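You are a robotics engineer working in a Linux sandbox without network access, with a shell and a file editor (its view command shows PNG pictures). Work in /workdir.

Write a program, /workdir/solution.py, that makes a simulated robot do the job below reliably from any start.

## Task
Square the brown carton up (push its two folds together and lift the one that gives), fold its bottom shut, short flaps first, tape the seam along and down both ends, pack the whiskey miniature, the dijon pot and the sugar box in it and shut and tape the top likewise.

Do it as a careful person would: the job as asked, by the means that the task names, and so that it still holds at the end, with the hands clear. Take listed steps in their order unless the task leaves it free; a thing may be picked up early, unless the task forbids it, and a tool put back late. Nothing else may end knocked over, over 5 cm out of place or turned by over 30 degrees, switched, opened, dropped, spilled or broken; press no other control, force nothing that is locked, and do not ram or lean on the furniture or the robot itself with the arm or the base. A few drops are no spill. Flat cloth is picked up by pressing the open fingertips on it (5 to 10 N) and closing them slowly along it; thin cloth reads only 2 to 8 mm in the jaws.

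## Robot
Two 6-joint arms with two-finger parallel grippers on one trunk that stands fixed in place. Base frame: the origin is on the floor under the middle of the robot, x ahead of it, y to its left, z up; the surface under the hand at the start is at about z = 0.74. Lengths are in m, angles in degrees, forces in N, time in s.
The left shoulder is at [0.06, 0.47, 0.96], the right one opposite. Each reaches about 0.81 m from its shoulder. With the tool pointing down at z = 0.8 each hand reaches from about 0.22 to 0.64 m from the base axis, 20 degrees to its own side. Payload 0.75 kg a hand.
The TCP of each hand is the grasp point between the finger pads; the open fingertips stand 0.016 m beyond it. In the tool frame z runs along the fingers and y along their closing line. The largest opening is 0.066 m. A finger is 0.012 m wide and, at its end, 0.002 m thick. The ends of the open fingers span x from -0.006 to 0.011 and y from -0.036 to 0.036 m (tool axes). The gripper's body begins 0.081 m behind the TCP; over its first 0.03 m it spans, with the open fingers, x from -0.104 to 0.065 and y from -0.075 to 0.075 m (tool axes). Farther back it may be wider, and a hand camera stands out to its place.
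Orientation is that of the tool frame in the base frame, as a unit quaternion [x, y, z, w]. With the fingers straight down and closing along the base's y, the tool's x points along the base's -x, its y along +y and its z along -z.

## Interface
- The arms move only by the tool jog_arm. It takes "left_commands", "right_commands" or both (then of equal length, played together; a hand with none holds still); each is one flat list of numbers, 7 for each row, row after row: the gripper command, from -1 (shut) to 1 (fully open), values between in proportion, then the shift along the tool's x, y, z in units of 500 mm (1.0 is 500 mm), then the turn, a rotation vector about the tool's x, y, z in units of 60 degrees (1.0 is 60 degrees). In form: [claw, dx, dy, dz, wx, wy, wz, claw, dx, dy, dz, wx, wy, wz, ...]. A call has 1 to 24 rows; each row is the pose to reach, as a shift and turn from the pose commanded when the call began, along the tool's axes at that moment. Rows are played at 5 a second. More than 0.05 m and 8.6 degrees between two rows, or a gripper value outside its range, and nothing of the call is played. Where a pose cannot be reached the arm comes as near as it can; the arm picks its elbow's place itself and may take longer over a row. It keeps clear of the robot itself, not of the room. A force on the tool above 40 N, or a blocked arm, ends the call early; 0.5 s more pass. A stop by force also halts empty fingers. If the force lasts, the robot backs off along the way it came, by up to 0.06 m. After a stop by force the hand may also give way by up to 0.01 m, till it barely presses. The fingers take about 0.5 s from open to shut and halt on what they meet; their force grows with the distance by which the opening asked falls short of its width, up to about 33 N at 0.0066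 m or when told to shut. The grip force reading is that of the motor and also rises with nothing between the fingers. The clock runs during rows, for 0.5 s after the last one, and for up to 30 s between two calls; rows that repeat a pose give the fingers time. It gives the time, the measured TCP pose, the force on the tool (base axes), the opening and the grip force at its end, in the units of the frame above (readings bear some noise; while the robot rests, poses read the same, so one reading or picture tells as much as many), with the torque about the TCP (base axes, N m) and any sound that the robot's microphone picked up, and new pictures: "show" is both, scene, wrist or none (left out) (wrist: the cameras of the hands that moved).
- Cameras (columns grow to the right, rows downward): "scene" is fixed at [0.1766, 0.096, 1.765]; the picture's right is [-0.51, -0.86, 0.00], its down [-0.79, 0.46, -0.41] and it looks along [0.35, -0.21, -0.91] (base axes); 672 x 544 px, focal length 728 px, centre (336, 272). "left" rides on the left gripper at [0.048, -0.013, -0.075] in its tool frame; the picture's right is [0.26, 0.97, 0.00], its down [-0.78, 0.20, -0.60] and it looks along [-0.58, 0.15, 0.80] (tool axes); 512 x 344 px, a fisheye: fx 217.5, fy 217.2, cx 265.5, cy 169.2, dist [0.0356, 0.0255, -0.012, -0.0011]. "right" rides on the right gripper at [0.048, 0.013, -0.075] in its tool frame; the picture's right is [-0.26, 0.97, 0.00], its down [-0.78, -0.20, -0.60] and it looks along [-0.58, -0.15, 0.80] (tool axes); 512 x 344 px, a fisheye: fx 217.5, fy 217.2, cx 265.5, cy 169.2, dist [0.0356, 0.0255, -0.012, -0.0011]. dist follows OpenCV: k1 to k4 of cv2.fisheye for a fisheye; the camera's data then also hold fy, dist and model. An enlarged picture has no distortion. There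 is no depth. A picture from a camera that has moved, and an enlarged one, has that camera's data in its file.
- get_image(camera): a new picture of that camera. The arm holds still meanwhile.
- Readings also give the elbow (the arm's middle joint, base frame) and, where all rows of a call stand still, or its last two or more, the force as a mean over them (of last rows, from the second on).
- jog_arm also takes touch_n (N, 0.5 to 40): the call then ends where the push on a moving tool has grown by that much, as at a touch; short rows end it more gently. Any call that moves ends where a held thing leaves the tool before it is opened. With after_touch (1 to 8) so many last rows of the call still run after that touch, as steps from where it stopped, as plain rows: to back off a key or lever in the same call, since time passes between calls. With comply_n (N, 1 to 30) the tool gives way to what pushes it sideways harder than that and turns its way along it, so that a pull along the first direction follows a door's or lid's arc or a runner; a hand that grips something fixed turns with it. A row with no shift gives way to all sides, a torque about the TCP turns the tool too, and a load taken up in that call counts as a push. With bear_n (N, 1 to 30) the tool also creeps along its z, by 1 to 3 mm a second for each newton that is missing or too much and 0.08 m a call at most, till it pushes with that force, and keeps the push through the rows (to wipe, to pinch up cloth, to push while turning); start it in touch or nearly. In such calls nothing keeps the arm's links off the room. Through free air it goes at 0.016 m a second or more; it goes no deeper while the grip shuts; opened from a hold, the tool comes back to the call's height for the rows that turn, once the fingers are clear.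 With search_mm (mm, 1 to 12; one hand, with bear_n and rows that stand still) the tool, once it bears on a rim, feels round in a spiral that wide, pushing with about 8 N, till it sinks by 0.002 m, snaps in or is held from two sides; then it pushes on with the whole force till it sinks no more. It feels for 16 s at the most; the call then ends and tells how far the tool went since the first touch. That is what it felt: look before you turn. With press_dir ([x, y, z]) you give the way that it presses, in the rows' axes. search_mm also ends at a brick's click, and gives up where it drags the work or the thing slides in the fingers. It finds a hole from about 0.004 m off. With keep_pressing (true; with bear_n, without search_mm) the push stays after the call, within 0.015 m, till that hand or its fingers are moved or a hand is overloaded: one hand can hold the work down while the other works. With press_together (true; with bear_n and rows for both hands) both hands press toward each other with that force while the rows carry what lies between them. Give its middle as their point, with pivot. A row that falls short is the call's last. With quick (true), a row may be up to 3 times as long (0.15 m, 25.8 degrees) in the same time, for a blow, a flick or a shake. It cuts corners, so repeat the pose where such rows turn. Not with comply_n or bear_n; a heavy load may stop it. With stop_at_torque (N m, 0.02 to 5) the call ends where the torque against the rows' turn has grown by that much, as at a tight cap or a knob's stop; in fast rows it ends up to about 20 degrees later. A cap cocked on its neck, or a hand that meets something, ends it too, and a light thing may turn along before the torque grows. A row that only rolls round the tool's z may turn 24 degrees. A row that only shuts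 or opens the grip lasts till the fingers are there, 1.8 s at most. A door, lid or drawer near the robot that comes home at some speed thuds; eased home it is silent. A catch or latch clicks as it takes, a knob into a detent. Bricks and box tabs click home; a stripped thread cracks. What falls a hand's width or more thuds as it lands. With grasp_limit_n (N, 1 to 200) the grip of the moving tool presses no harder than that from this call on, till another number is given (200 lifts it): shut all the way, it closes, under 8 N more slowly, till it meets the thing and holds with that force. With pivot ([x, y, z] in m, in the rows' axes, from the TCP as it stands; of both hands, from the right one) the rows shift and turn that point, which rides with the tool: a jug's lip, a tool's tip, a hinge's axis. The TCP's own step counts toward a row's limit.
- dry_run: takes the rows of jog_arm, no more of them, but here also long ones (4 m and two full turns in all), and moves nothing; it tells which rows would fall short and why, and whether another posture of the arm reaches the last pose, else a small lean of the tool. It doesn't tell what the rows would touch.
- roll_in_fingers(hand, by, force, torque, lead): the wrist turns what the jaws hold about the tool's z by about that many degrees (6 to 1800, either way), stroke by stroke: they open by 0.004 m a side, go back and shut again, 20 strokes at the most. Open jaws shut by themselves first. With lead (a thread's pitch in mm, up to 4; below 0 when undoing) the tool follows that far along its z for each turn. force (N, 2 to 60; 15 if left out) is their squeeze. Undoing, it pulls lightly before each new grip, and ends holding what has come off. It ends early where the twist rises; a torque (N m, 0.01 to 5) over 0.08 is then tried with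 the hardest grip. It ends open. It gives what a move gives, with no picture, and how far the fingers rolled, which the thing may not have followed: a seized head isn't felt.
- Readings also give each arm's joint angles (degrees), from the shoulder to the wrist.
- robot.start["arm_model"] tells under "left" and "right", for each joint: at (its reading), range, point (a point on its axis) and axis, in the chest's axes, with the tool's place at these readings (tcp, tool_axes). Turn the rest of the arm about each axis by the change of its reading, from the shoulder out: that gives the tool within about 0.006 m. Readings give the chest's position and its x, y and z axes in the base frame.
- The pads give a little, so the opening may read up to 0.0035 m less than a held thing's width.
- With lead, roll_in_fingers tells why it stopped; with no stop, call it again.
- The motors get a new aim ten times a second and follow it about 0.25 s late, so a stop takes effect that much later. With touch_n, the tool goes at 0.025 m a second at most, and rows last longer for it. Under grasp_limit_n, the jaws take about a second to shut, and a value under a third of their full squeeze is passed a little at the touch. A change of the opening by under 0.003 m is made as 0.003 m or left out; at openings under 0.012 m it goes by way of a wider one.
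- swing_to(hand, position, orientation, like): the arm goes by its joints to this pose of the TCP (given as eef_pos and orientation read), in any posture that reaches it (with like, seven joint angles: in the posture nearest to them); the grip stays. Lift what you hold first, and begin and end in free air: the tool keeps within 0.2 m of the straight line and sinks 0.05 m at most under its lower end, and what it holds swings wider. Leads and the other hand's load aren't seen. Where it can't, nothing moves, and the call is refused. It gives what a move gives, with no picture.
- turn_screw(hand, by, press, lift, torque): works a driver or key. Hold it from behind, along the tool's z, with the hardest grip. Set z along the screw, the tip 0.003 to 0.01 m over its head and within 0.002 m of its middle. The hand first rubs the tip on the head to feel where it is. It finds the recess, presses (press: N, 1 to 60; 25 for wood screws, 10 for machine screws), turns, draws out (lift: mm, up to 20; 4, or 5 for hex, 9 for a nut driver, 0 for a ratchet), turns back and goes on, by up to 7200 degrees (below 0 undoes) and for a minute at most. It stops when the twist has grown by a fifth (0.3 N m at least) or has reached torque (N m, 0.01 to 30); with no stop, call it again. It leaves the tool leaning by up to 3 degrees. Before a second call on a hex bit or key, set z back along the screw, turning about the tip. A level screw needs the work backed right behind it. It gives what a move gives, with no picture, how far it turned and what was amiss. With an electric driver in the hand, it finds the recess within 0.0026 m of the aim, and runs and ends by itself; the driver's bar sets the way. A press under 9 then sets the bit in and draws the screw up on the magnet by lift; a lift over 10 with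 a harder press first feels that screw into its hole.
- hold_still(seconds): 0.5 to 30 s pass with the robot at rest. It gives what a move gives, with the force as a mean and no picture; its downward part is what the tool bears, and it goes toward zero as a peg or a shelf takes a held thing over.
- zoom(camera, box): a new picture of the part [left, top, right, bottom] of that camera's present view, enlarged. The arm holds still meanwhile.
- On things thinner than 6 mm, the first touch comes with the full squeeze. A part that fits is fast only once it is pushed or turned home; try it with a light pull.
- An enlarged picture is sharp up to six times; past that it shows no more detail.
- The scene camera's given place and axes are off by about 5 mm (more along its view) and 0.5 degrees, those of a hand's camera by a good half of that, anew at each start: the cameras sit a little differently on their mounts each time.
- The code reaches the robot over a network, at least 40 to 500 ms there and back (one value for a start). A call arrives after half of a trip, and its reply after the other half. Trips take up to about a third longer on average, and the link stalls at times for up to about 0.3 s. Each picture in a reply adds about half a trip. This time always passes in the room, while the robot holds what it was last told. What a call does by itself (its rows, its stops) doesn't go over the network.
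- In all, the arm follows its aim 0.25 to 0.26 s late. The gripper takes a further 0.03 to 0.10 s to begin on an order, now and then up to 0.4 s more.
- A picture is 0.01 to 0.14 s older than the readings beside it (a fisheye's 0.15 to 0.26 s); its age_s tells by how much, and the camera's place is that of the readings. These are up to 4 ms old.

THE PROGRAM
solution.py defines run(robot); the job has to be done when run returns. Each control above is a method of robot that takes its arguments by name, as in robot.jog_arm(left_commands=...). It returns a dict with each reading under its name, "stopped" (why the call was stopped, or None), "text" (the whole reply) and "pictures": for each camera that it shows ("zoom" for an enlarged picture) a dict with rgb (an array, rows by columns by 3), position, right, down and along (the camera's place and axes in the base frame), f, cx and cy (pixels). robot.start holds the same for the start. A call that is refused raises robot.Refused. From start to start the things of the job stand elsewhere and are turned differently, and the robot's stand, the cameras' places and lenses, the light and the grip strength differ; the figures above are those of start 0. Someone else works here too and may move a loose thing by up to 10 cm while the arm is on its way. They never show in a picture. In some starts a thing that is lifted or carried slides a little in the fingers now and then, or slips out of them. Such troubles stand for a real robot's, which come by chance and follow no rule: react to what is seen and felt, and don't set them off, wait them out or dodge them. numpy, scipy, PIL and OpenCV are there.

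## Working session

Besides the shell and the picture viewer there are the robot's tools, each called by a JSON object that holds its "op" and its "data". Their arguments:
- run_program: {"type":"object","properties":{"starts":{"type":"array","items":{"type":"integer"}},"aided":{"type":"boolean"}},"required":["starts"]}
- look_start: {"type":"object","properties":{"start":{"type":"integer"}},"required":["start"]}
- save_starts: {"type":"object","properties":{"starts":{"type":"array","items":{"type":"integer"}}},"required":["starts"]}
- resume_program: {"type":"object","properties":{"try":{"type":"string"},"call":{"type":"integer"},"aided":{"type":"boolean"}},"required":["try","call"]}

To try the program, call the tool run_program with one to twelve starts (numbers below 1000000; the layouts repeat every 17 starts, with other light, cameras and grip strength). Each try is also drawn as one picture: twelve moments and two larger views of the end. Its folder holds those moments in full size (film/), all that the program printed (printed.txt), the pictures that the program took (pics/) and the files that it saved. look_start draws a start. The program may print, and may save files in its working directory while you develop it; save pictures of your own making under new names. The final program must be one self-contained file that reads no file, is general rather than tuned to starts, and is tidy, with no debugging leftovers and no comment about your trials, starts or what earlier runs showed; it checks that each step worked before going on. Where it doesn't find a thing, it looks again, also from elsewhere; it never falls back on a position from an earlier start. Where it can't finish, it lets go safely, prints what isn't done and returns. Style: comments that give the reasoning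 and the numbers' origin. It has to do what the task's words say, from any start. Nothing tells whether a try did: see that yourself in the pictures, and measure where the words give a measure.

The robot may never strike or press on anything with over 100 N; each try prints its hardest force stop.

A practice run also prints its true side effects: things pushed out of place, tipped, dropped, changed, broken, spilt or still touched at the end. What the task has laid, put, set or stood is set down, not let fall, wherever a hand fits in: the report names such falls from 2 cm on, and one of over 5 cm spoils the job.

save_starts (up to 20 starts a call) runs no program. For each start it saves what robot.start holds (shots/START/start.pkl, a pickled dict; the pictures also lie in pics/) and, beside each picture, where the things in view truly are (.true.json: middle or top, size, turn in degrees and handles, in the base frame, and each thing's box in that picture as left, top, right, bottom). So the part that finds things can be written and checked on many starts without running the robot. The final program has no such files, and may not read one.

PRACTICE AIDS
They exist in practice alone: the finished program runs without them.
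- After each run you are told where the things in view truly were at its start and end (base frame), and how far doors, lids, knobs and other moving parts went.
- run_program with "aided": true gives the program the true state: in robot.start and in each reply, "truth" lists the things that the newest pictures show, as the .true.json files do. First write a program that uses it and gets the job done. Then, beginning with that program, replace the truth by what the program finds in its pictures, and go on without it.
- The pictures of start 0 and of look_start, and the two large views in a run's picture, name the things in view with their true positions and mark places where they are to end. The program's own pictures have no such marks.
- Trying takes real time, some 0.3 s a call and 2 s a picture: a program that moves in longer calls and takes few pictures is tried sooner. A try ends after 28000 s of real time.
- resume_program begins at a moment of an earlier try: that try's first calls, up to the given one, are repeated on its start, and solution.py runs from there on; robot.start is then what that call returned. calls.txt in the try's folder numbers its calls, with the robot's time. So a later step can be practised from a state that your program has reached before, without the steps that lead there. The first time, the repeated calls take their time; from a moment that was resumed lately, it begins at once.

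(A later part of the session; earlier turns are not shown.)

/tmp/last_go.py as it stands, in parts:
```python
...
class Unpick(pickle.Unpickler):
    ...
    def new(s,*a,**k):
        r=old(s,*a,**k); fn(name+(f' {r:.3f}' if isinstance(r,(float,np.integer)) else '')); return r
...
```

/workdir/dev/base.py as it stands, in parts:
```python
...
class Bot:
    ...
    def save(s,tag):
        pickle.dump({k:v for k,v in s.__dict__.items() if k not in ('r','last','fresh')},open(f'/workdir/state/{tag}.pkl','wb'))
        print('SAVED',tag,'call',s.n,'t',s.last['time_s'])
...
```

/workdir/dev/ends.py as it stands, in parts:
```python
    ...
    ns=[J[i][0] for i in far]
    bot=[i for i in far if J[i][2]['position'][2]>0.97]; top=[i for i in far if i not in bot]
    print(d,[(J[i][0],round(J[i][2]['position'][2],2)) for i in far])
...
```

```bash
cd /workdir && cat src/k_tape.py
```

```text
# ---------------------------------------------------------------------------
# The tape gun, in the right hand
# ---------------------------------------------------------------------------

class Gun:
    GRIP = pose([-0.2, 0.0345, -0.003], DOWN)  # the hand on the handle, next to the frame
    HANDLE_WIDTH, HANDLE_DEPTH = 0.021, 0.03
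    MIDDLE = np.array([-0.14, 0.04, 0.0])
    ROLLER = 0.012  # its radius with the tape on it
    UPRIGHT = np.column_stack([-Z, X, -Y])  # roller down, tape roll away from the robot

    def __init__(self, bench):
        self.bench, self.rig, self.sight, self.arm = bench, bench.rig, bench.sight, bench.right
        self.home = None       # where it lay at first
        self.hand = self.GRIP  # the hand's pose in the gun's frame

    def find(self):
        """Look down on the gun from close by: where it seems to be, where it lay, then all over the right side."""
        middle, board = self.MIDDLE, self.bench.board
        found = find_gun(self.sight.picture('scene'))
        places = [put(found[0], middle)] if found and found[1] > 0.4 else []
        places += [] if self.home is None else [put(self.home, middle)]
        places += [put(board, [x, y, 0.03]) for y in (-0.31, -0.45, -0.17) for x in (0, -0.12, 0.12)]
        for place in places:
            for _ in range(3):
                if place[0] > board[0, 3] + BOARD_HALF[0]:
                    break  # that is where the leaflet stands
                # Standing on its nose, the gun is 0.22 m high.
                self.rig.travel({self.arm: self.arm.viewing(place, 0.3 * Z - 0.05 * X)}, {self.arm: OPEN}, BOARD + 0.23)
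                T, quality = find_gun(self.sight.picture('right')) or (None, 0)
                dbg('fg', round(quality, 2))
                if quality < 0.5:
                    break
                if norm((put(T, middle) - place)[:2]) < 0.05:
                    return T
                place = put(T, middle)
        raise Trouble('the tape gun is not to be found')

    def rising(self, lying):
        """The hand's way from the lying gun to the upright one.

        Lifted level, the gun would swivel in the fingers; so it is raised about its nose,
        which stays on the board till the gun hangs steeply, and swung round on it.
        """
        nose, turn = lying[:2, 3], heading(lying[:3, 0])
        spot = np.array([0.4, -0.44])  # ahead of the shoulder, where the wrist can point at the carton
        stages = [(nose, turn, up) for up in (0, 5, 10, 20)]
        stages += [(nose + t * (spot - nose), turn + t * (-90 - turn), min(40, 28 + 40 * t))
                   for t in np.linspace(0, 1, 10)]
        stages += [(spot, -90, up) for up in range(45, 91, 5)]
        return [pose([*p, BOARD + GUN_HALF_WIDTH * cos(up) + self.ROLLER * sin(up) + max(0, up - 70) * 0.0015],
                     rot(Z, t) @ rot(Y, up)) @ self.GRIP for p, t, up in stages]

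    def seize(self, T, width=HANDLE_WIDTH):
        """Grip the handle with the hand at T; False if it is not there."""
        arm, rig = self.arm, self.rig
        rig.travel({arm: shift(T, 0.08 * Z)}, {arm: width + 0.029}, Goods.LOW)
        if rig.feel(arm, T, 12, 0.004) < 0.004:
            rig.grip({arm: SHUT})
            if abs(arm.opening - width) < 0.004:
                arm.holding, self.hand = 'tape gun', self.GRIP
                return True
        self.release(OPEN)
        return False

    def release(self, jaws=0.05):
        self.arm.holding = None
        self.rig.grip({self.arm: jaws})
        self.rig.by({self.arm: -0.08 * self.arm.goal[:3, 2]})

    def drag(self, lying, by, roll=0):
        """Drag a fallen gun onto the free part of the board and turn it by that angle; then roll it sideways."""
        # Where the handle stands up, it is taken nearer its end, which would else meet the hand's body.
        turn, handle = heading(lying[:3, 0]), put(lying, [-0.21 + 0.04 * min(lying[2, 0], 0), HANDLE[1], 0])
        # The hand takes it whichever way round leaves its wrist the room to turn.
        hand = pose([*handle[:2], max(handle[2] - 0.003, BOARD + FINGERTIP + 0.008)],
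                    rot(Z, turn + 180 * (abs(wrap(turn + by / 2 - 15)) > 90)) @ DOWN)
        # It is slid away from the leaflet before it is turned, and needs 0.17 m of the board all round.
        bx, rim = self.bench.board[0, 3], self.bench.board[1, 3] - BOARD_HALF[1]
        start = put(lying, self.MIDDLE)
        slide = np.array([bx, max(rim + 0.17, -0.44), start[2]]) - start
        way = [lying, shift(lying, slide[0] * X)]
        way += [shift(about(lying, start, Z, t * by), slide) for t in np.linspace(0, 1, 12)]
        end, along = way[-1], level(way[-1][:3, 0])
        way += [about(end, put(end, HUB), along, t) for t in np.linspace(0, roll, 1 + abs(int(roll)) // 8)]
        if self.seize(hand, self.HANDLE_WIDTH if abs(lying[2, 2]) > 0.7 else self.HANDLE_DEPTH):
            self.rig.go({self.arm: [self.trailing(T, inv(lying) @ hand) for T in way]}, step=0.015)
            self.release(OPEN)

    @staticmethod
    def trailing(T, hand):
        """The hand's pose with the gun's front on the board, and its handle raised till the hand is clear."""
        for up in range(3, 40):
            raised = gun_on_board(about(T, T[:3, 3], np.cross(Z, T[:3, 0]), up)) @ hand
            if put(raised, HULL[2:])[:, 2].min() > BOARD + 0.02:
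                break
        return raised

    def take(self):
        for _ in range(9):
            T = self.find()
            turn, way = heading(T[:3, 0]), self.rising(T)
            if not -100 < turn < 30:
                # It has fallen the wrong way round; the wrist can turn it back by 110 degrees at a time.
                self.drag(T, np.clip(wrap(-turn if 0 < turn < 145 else -70 - turn), -110, 110))
            elif T[2, 2] < 0.7:
                # A quarter turn at a time, with the hand leaning away from the carton. Off an edge it tips
                # by itself; off its broad hub it has to be turned all the way.
                self.drag(T, -turn, 88 if T[2, 2] < -0.7 else 65)
            elif self.seize(way[0]):
                self.home = T if self.home is None else self.home
                self.rig.go({self.arm: way}, step=0.015)
                return self.rig.by({self.arm: 0.08 * Z})
        raise Trouble('the hand does not get hold of the tape gun')

    def is_raised(self):
        return bool(self.arm.holding and (self.arm.goal @ inv(self.hand))[2, 0] < -0.6)

    def put_back(self):
        arm, rig = self.arm, self.rig
        way = [shift(T, 0.004 * Z) for T in self.rising(self.home)[::-1]]
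        rig.go({arm: [shift(way[0], (arm.goal - way[0])[2, 3] * Z), shift(way[0], 0.01 * Z)]})
        rig.go({arm: way[:-2]}, step=0.015)
        # If it has slid toward the fingertips, it lands early.
        dbg('put', arm.force.round())
        rig.go({arm: way[-2:]}, step=0.005, touch=22)
        dbg('put', arm.force.round(), round((arm.pose - way[-1])[2, 3] * 1e3))
        self.release()

    def recover(self):
        """Bring the gun back to its place after it has slipped out of the fingers."""
        for _ in range(4):
            self.arm.holding = None
            self.rig.grip({self.arm: OPEN})
            self.rig.by({self.arm: -0.05 * self.arm.goal[:3, 2], self.bench.left: 0.05 * Z})
            self.bench.rest()
            try:
                self.take()
                return self.put_back()
            except Slipped:
                continue
        raise Trouble('the tape gun keeps slipping out of the fingers')

    def leave(self):
        """See that the gun lies as it lay at first; it may have slid in the fingers before it was put back."""
        for _ in range(3):
            distance, angle = apart(*(T @ pose(self.MIDDLE) for T in (self.find(), self.home)))
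            dbg('gun off', round(distance * 1e3), round(angle))
            if distance < 0.035 and angle < 15:
                return
            self.take()
            self.put_back()
        raise Trouble('the tape gun does not come to lie in its place')

    def measure(self):
        """See how far the gun has swivelled sideways in the fingers.

        The left hand, which holds the flaps down, looks right along the seam at the tape over the roller.
        """
        T, grip = self.arm.pose @ inv(self.hand), self.hand[:3, 3]
        profile = cross_section(self.sight.picture('left'), put(T, -0.025 * X), T[:3, 0], T[:3, 2])
        # Red over blue: the tape's logarithm is 0.7 or more above that of anything behind it.
        band = np.convolve(profile[:, 0] - profile[:, 2], [-1 / 12] * 6 + [1 / 24] * 24 + [-1 / 12] * 6, 'valid')
        aside = 0.002 * (band.argmax() - (len(band) - 1) / 2)
        dbg('gun', round(band.max(), 2), round(aside * 1e3))
        if band.max() > 0.35:
            self.hand = about(self.hand, grip, Y, np.degrees(aside / (-0.025 - grip[0])))

    def at(self, top, u, w, slant, pry=0):
        """The hand's pose that has the roller u along the seam and w over the top, the handle slanting ahead.

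        The roller is pressed sideways by turning the hand on by pry, which forces the jaws apart.
        """
        T = top @ pose([u, 0, w], rot(Y, -slant) @ self.UPRIGHT) @ self.hand
        return about(T, T[:3, 3], top[:3, 1], pry)

    def move(self, top, *stages):
        """Through the air, by these (u, w, slant)."""
        self.rig.reach({self.arm: [self.at(top, *stage) for stage in stages]}, step=0.01)

    def roll(self, top, *stages):
        """On the carton, by these (u, w, slant, pry)."""
        self.rig.go({self.arm: [self.at(top, *stage) for stage in stages]}, step=0.005, turn=2.5)

    def press(self, top, u, w, slant, torque):
        """Pry the roller against an end wall till the twist has grown by torque; returns the angle."""
        free = self.arm.torque
        for pry in np.sign(u) * np.arange(17, 36, 3):
            self.roll(top, (u, w, slant, pry))
            if abs((self.arm.torque - free) @ top[:3, 1]) > torque:
                break
        dbg('pry', pry, round((self.arm.torque - free) @ top[:3, 1], 2), self.arm.opening)
        return pry

    def settle(self, top):
        """With the roller bearing on the top, the hand's height tells how far the gun has slid down."""
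        slid = (inv(top) @ self.arm.pose @ inv(self.hand))[2, 3] - self.ROLLER
        self.hand = shift(self.hand, -max(slid, 0) * X)
        return slid


def hold_seam(bench, top):
    """The open left hand presses both long flaps down at the near end, a fingertip on each."""
    def at(w):
        return top @ tip_at([-0.065, 0, w], rot(Y, -40) @ DOWN)

    bench.rig.travel({bench.left: at(0.058)}, {bench.left: OPEN}, top[2, 3] + 0.07)
    # The flaps push back with about 15 N, and the tilted hand gives 20 mm to that.
    bench.rig.go({bench.left: at(-0.018)}, step=0.006)


def hold_aside(bench, top):
    """Once the tape holds the flaps, the left hand makes way and steadies the carton beside the seam.

    It leans away from the gun, on the narrow sides of its fingers: their backs could catch in the crease.
    """
    def at(w):
        return top @ tip_at([0.02, 0.052, w], rot(Z, -90) @ rot(Y, -54) @ DOWN)

    rig, left = bench.rig, bench.left
    rig.by({left: 0.04 * Z}, step=0.008)
    # On the way it is righted, since the straight way would lead through the stretched wrist.
    righted = top @ tip_at([-0.03, 0.14, 0.05], rot(Z, -45) @ rot(Y, -15) @ DOWN)
    rig.go({left: [shift(left.goal, 0.1 * Y + 0.02 * Z), righted, shift(at(0.05), 0.05 * Y), at(0.03)]})
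    rig.go({left: at(-0.017)}, step=0.006)


def lay_strip(bench, gun, torque):
    """One strip: up the far end, along the seam and down the near end.

    The tape sticks where the roller presses with 4 N or more; on the end walls that takes a twist of about 1 N m.
    """
    rig, top = bench.rig, bench.top
    end = LONG + CARD / 2 + gun.ROLLER  # where the roller touches an end wall
    bench.rest(bench.left)
    over = gun.at(top, end + 0.02, 0.04, 12)
    rig.reach({gun.arm: [shift(gun.arm.goal, max(0, (over - gun.arm.goal)[2, 3]) * Z), shift(over, -0.12 * Y), over]})
    hold_seam(bench, top)
    gun.measure()

    gun.move(top, (end + 0.02, 0.03, 10), (end + 0.02, -0.056, 10))
    pry = gun.press(top, end - 0.008, -0.054, 8, torque)
    gun.roll(top, (end - 0.008, -0.004, 8, pry), (end + 0.004, 0.0, 6))

    # The flaps' ends make a notch that would catch the roller. So it hops over, lands and rolls back to the edge.
    # At a slant of 3 degrees, the push along the handle and the tape's drag balance about the grip.
    gun.move(top, (end + 0.004, 0.04, 3), (0.07, 0.04, 3))
    gun.measure()
    gun.roll(top, (0.07, 0.03, 3), (0.07, 0.0, 3))
    if gun.settle(top) > -0.006:
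        # Aiming 20 mm too low presses with about 10 N.
        gun.roll(top, (0.07, -0.008, 3), (0.088, -0.008, 3), (0.025, -0.008, 3))
        hold_aside(bench, top)
        gun.roll(top, (-0.085, -0.008, 3), (-0.1, -0.004, 3), (-end, 0.004, 3), (-end - 0.022, 0.008, 5))
        # Close to the robot the forearm runs out of roll, unless the gun is turned a little about the edge.
        askew = (about(top, put(top, -end * X), Z, turn) for turn in range(0, 9, 2))
        top = next((T for T in askew if gun.arm.easy(gun.at(T, -end - 0.015, -0.021, 50), margin=3)), top)
        dbg('askew', round(heading(top[:3, 0]) - heading(bench.top[:3, 0])))
        # The blade is 22 mm behind the roller; it clears the edge only from a slant of 38 degrees on.
        gun.move(top, (-end - 0.022, 0.008, 40), (-end - 0.015, -0.021, 50))
        pry = gun.press(top, -end + 0.006, -0.021, 50, torque - 0.2)
        gun.roll(top, (-end + 0.006, -0.05, 50, pry))
        # Righting the gun brings the blade against the tape.
        gun.roll(top, (-end + 0.006, -0.04, 20, pry))
        gun.roll(top, (-end - 0.04, -0.02, 20), (-end - 0.04, 0.02, 15))
        gun.roll(top, (-end - 0.02, 0.06, 10))
    rig.go({gun.arm: shift(gun.at(top, -0.05, 0.06, 5), -0.2 * Y)})
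    rig.by({bench.left: 0.05 * Z + 0.02 * Y})


def cross_section(pic, point, along, across):
    """The logarithms of the colours on a line across a band, every 2 mm up to 80 mm from the point."""
    grid = np.linspace(-0.008, 0.008, 9)[:, None, None] * along + np.linspace(-0.08, 0.08, 81)[:, None] * across
    patch = cv2.remap(pic['rgb'], project(pic, point + grid).astype(np.float32), None, cv2.INTER_LINEAR)
    return np.median(np.log(patch + 8.0), 0)


def tape_shows(pic, point, along, across):
    """Does a band as wide as the tape (48 mm) stand out in colour from the card on both its sides?"""
    profile, contrast = cross_section(pic, point, along, across), 0.0
    for k in range(34, 47):
        band, one, other = (np.median(profile[k + a:k + b], 0) for a, b in ((-10, 11), (-20, -13), (14, 21)))
        way = unit(2 * band - one - other + 1e-9)
        contrast = max(contrast, min((band - one) @ way, (band - other) @ way))
    dbg('t',round(contrast,2))
    # Tape gives 0.18 or more even in the shade, bare card 0.06 at most.
    return contrast > 0.11


def is_taped(bench):
    """Look at the seam and the near end from the robot's side, then back at the far end from beyond it."""
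    arm, top = bench.right, bench.top
    along, across = top[:3, 0], top[:3, 1]
    seam = [(put(top, u * X), along) for u in np.linspace(-0.086, 0.086, 8)]
    near, far = ([(put(top, [s * (LONG + CARD / 2), 0, w]), Z) for w in (-0.016, -0.038)] for s in (-1, 1))
    for view, spots in ((arm.viewing(put(top, -0.04 * X), [-0.15, -0.06, 0.17], 20), seam + near),
                        (arm.viewing(put(top, [LONG, 0, -0.03]), [0.1, -0.12, 0.11], 222, 30), far)):
        bench.rig.travel({arm: view}, {arm: OPEN}, top[2, 3] + 0.07)
        pic = bench.sight.picture(arm.name)
        if not all([tape_shows(pic, point, way, across) for point, way in spots]):
            return False
    return True


def tape_seam(bench, gun):
    """Lay strips, each with a fresh grip and pressed a little harder, till the tape is seen all along."""
    for torque in (1.1, 1.25, 1.4, 1.4, 1.5):
        bring(bench)
        try:
            gun.take()
            lay_strip(bench, gun, torque)
            gun.put_back()
        except Slipped as why:
            print(f'Picking it up again: {why}.')
            gun.recover()
        bench.upper.update(left=90.0, right=90.0)
        bench.inspect()
        # A flap that the tape does not hold stands at about 45 degrees.
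        if min(bench.upper['left'], bench.upper['right']) > 60:
            bench.upper.update(dict.fromkeys(SIDE_OF, 90.0))
            if is_taped(bench):
                return
    raise Trouble('the tape does not stick all along')
```

```bash
cd /workdir && sed -i 's/>0.97\]; top/>0.955]; top/' dev/ends.py && python3 dev/ends.py v/a.png 150_start217 150_start218 150_start219 150_start220 150_start221 150_start222; python3 dev/ends.py v/b.png 150_start223 150_start224 150_start225 150_start226 150_start227 150_start228; cat runs/150_start227/printed.txt
```

```text
150_start217 [(481, 1.0), (861, 0.93)]
150_start218 [(493, 1.01), (879, 0.94)]
150_start219 [(488, 0.99), (872, 0.92)]
150_start220 [(479, 1.0), (1031, 0.93)]
150_start221 [(542, 1.0), (936, 0.92)]
150_start222 [(465, 1.0), (834, 0.93)]
150_start223 [(464, 1.0), (862, 0.93)]
150_start224 [(462, 1.01), (834, 0.94)]
150_start225 [(468, 0.99), (849, 0.92)]
150_start226 [(482, 0.99), (872, 0.92)]
150_start227 [(668, 0.97), (1243, 0.9), (1360, 0.9), (1455, 0.9), (1589, 0.9), (1681, 0.9), (1798, 0.9), (1897, 0.9)]
150_start228 [(476, 0.99), (933, 0.93)]
Trouble with taping the top: the tape does not stick all along.
The carton is packed and taped at both ends.
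```

View /workdir/v/a.png

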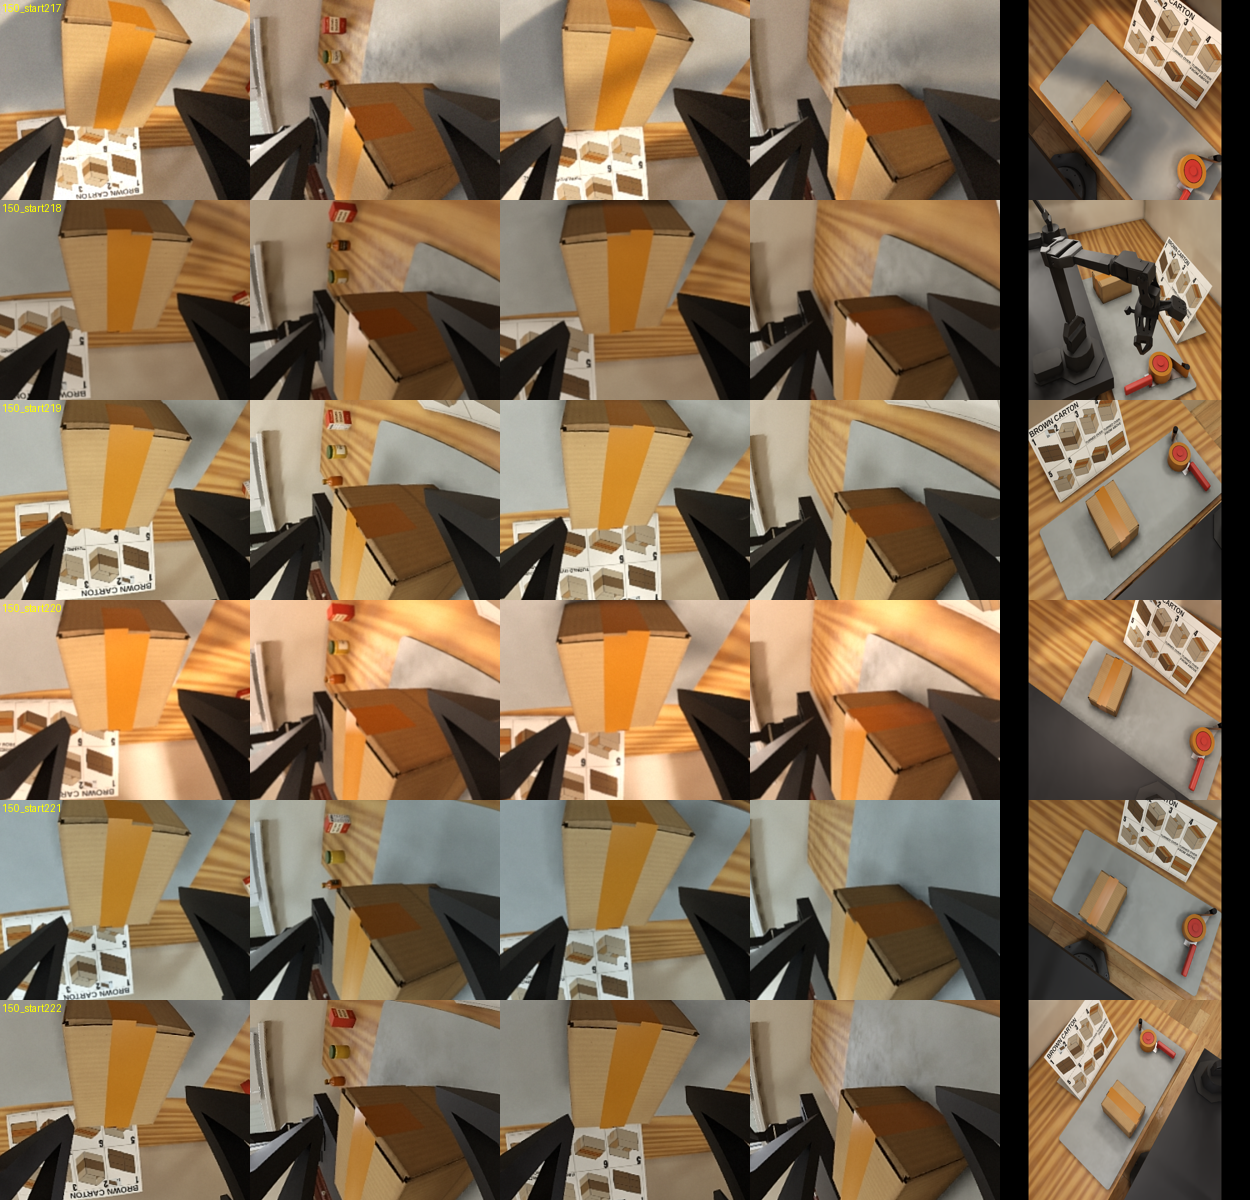

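View /workdir/v/b.png

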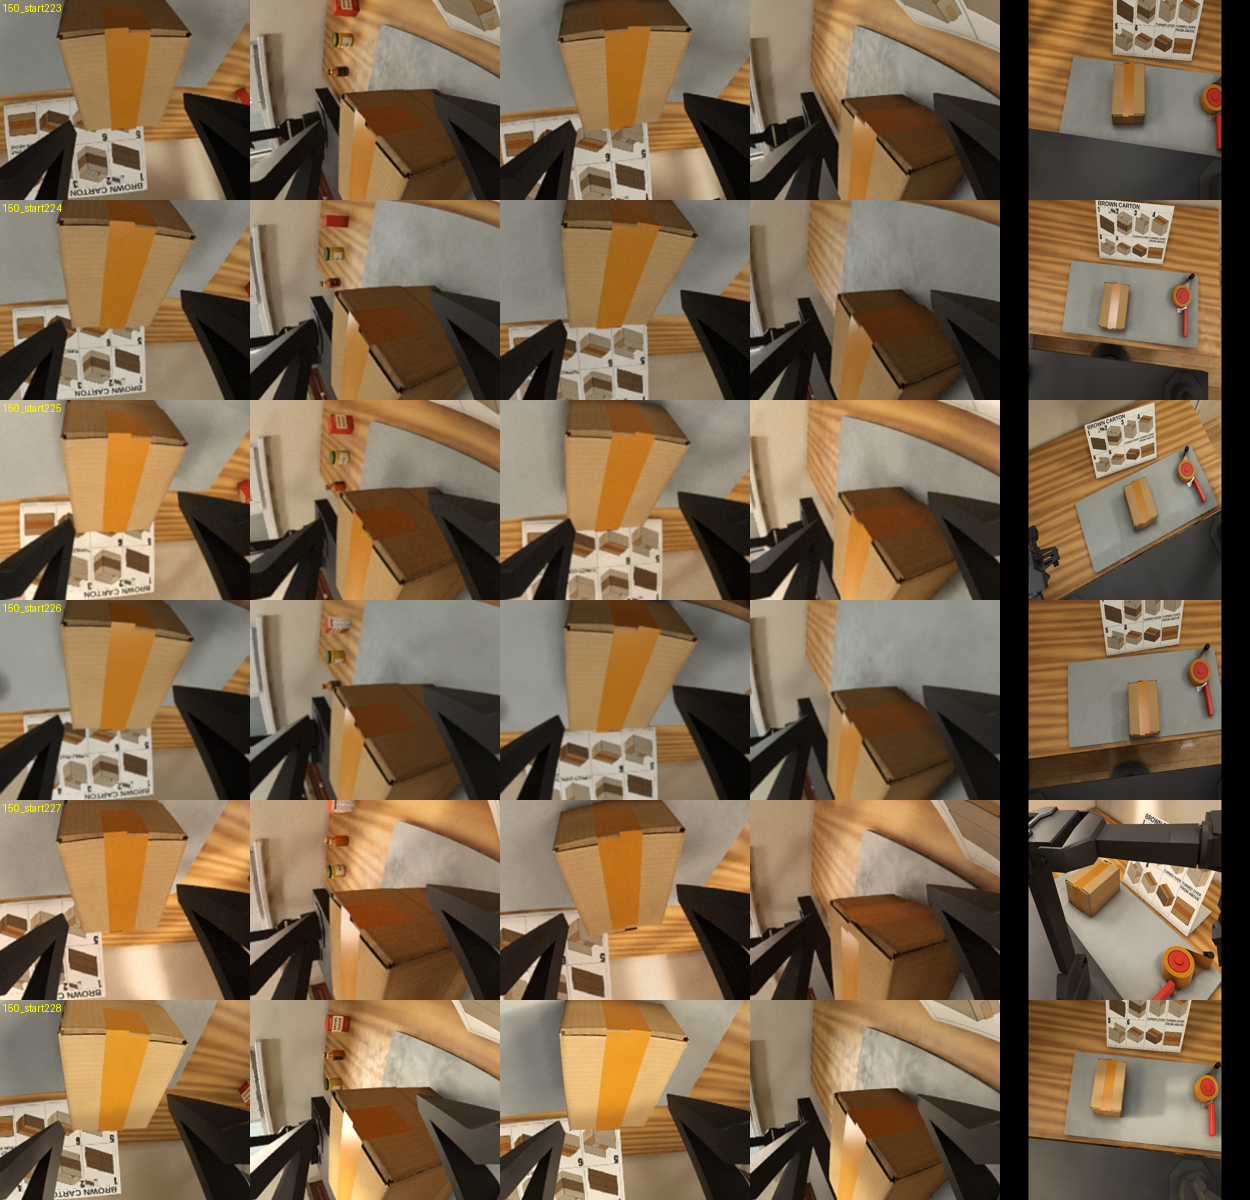

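```bash
cd /workdir && ls runs/150_start227/pics/*_right.png | sed 's/.*\///' | sort -n | awk -F_ '$1>1100' | tr '\n' ' '; python3 - <<'E'
from PIL import Image,ImageDraw
import glob,os
d='/workdir/runs/150_start227/pics/'
P=sorted(int(os.path.basename(f).split('_')[0]) for f in glob.glob(d+'*_right.png'))
ns=[1243,1360,1455,1589,1681,1798,1897,668]
W=Image.new('RGB',(4*400,4*300))
for k,n in enumerate(ns):
    i=P.index(n)
    for j,m in enumerate((P[i-1],n)):
        im=Image.open(glob.glob(d+f'*{m}_right.png')[0]).crop((100,0,420,240)).resize((400,300))
        ImageDraw.Draw(im).text((2,2),str(m),fill=(255,255,0))
        W.paste(im,((k%2*2+j)*400,k//2*300))
W.save('/workdir/v/a.png')
E
```

```text
1146_right.png 1153_right.png 1230_right.png 1236_right.png 1243_right.png 1266_right.png 1273_right.png 1347_right.png 1353_right.png 1360_right.png 1367_right.png 1442_right.png 1447_right.png 1455_right.png 1469_right.png 1492_right.png 1499_right.png 1575_right.png 1581_right.png 1589_right.png 1596_right.png 1668_right.png 1673_right.png 1681_right.png 1702_right.png 1711_right.png 1783_right.png 1790_right.png 1798_right.png 1807_right.png 1884_right.png 1890_right.png 1897_right.png 1904_right.png 
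```

View /workdir/v/a.png

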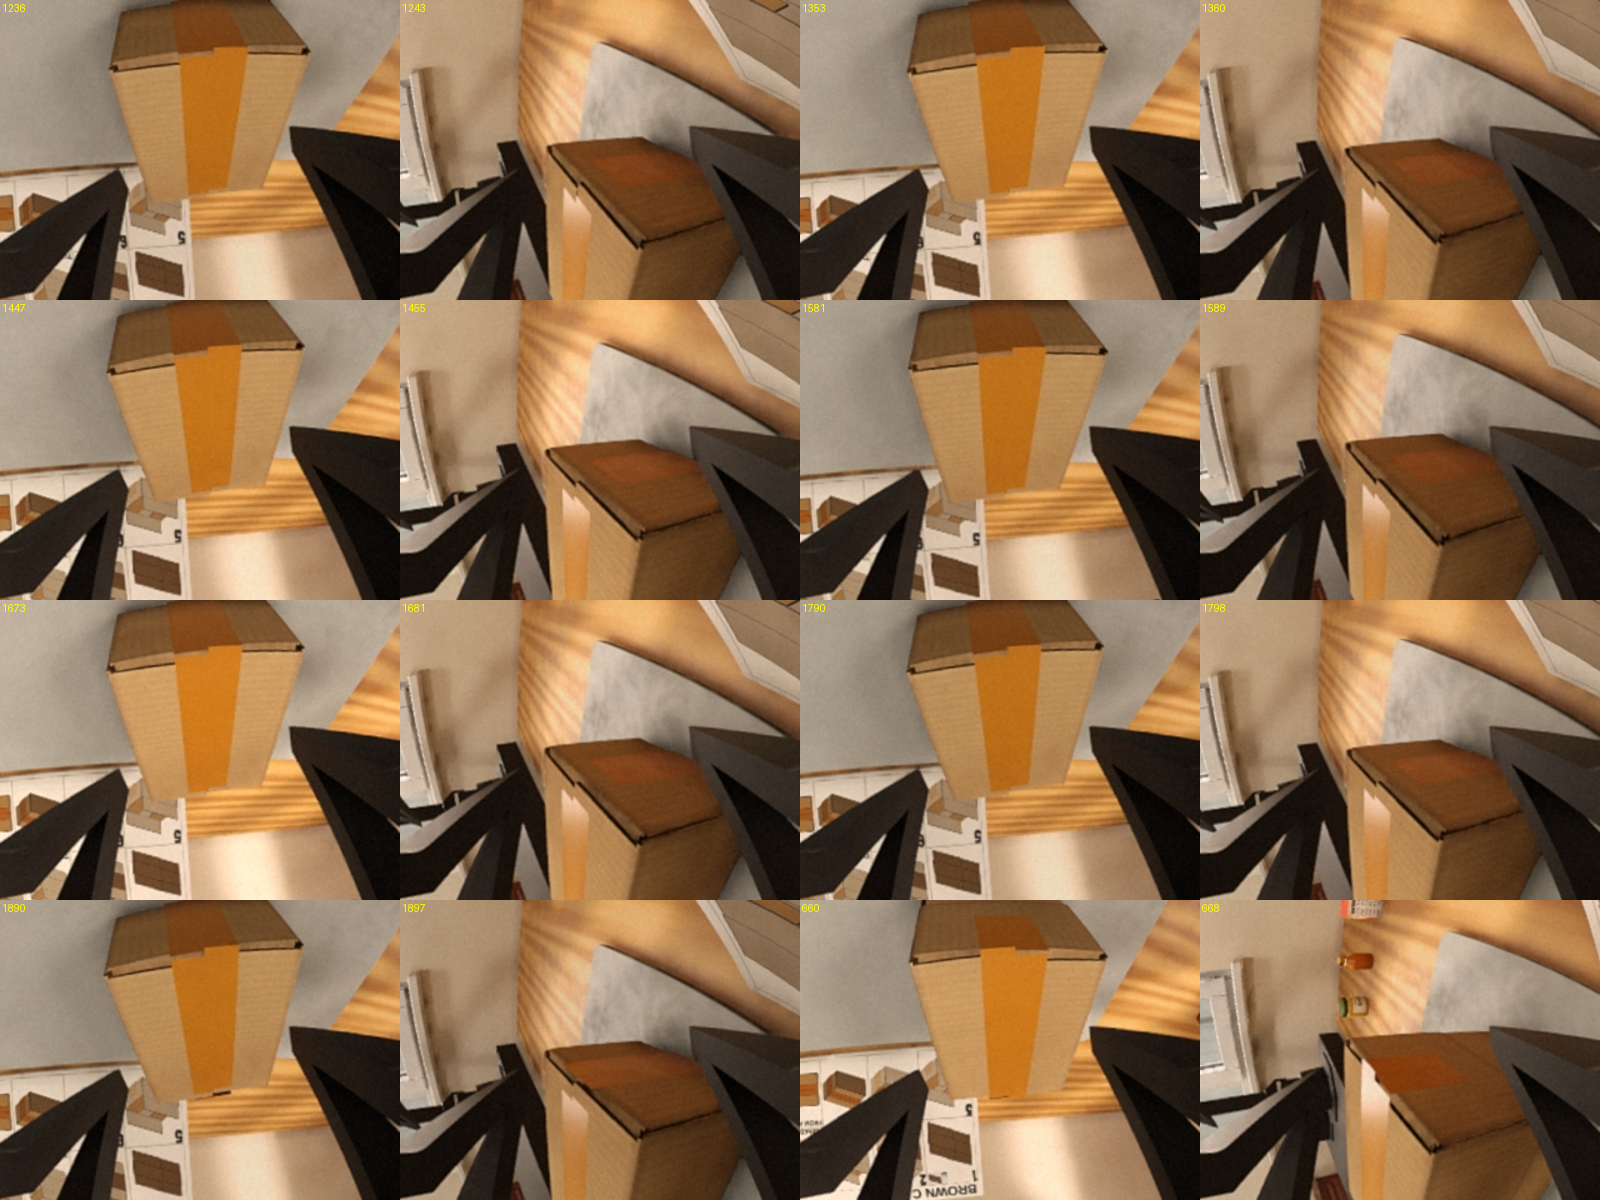

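```bash
cd /workdir && ls runs/150_start227/ && sed -n 1,3p runs/150_start227/calls.txt; cat dev/exp.py | head -60
```

```text
calls.txt
film
film.png
pics
printed.txt
solution.py
1 0.9 s jog_arm
2 5.1 s jog_arm
3 6.1 s jog_arm
def run(robot):
    global HEAR
    b=load_state(robot,1458); g=JOB.gun; rig=b.rig; a=b.right; HEAR=False
    def kind(T): return 'A' if T[2,2]>0.7 else 'B' if T[2,2]<-0.7 else 'D' if T[2,1]>0 else 'C' if T[2,0]>0 else 'E'
    old=Gun.find
    def find(s):
        n=SPY.n; T=old(s); t=SPY.fresh.get('red tape gun') or {}
        log('  find',kind(T),put(T,[-0.1425,0.0515,0]),round(heading(T[:3,0])),'true',t.get('centre'),t.get('yaw'),t.get('tilt'),'calls',SPY.n-n,'#',SPY.n); return T
    Gun.find=find
    try:
        b.rest()
        log('MAKE D'); T=g.find(); g.drag(T,-heading(T[:3,0]),88); g.recover(); g.leave()
        for h,rx in ((0,0),(0.03,-5)):
            log('DROP'); g.take(); T=shift(g.rising(g.home)[-1],h*Z); rig.go({a:about(T,T[:3,3],X,rx)}); a.holding=None; rig.grip({a:OPEN}); SPY.hold_still(seconds=1); g.recover()
    except Exception: log(traceback.format_exc())
```

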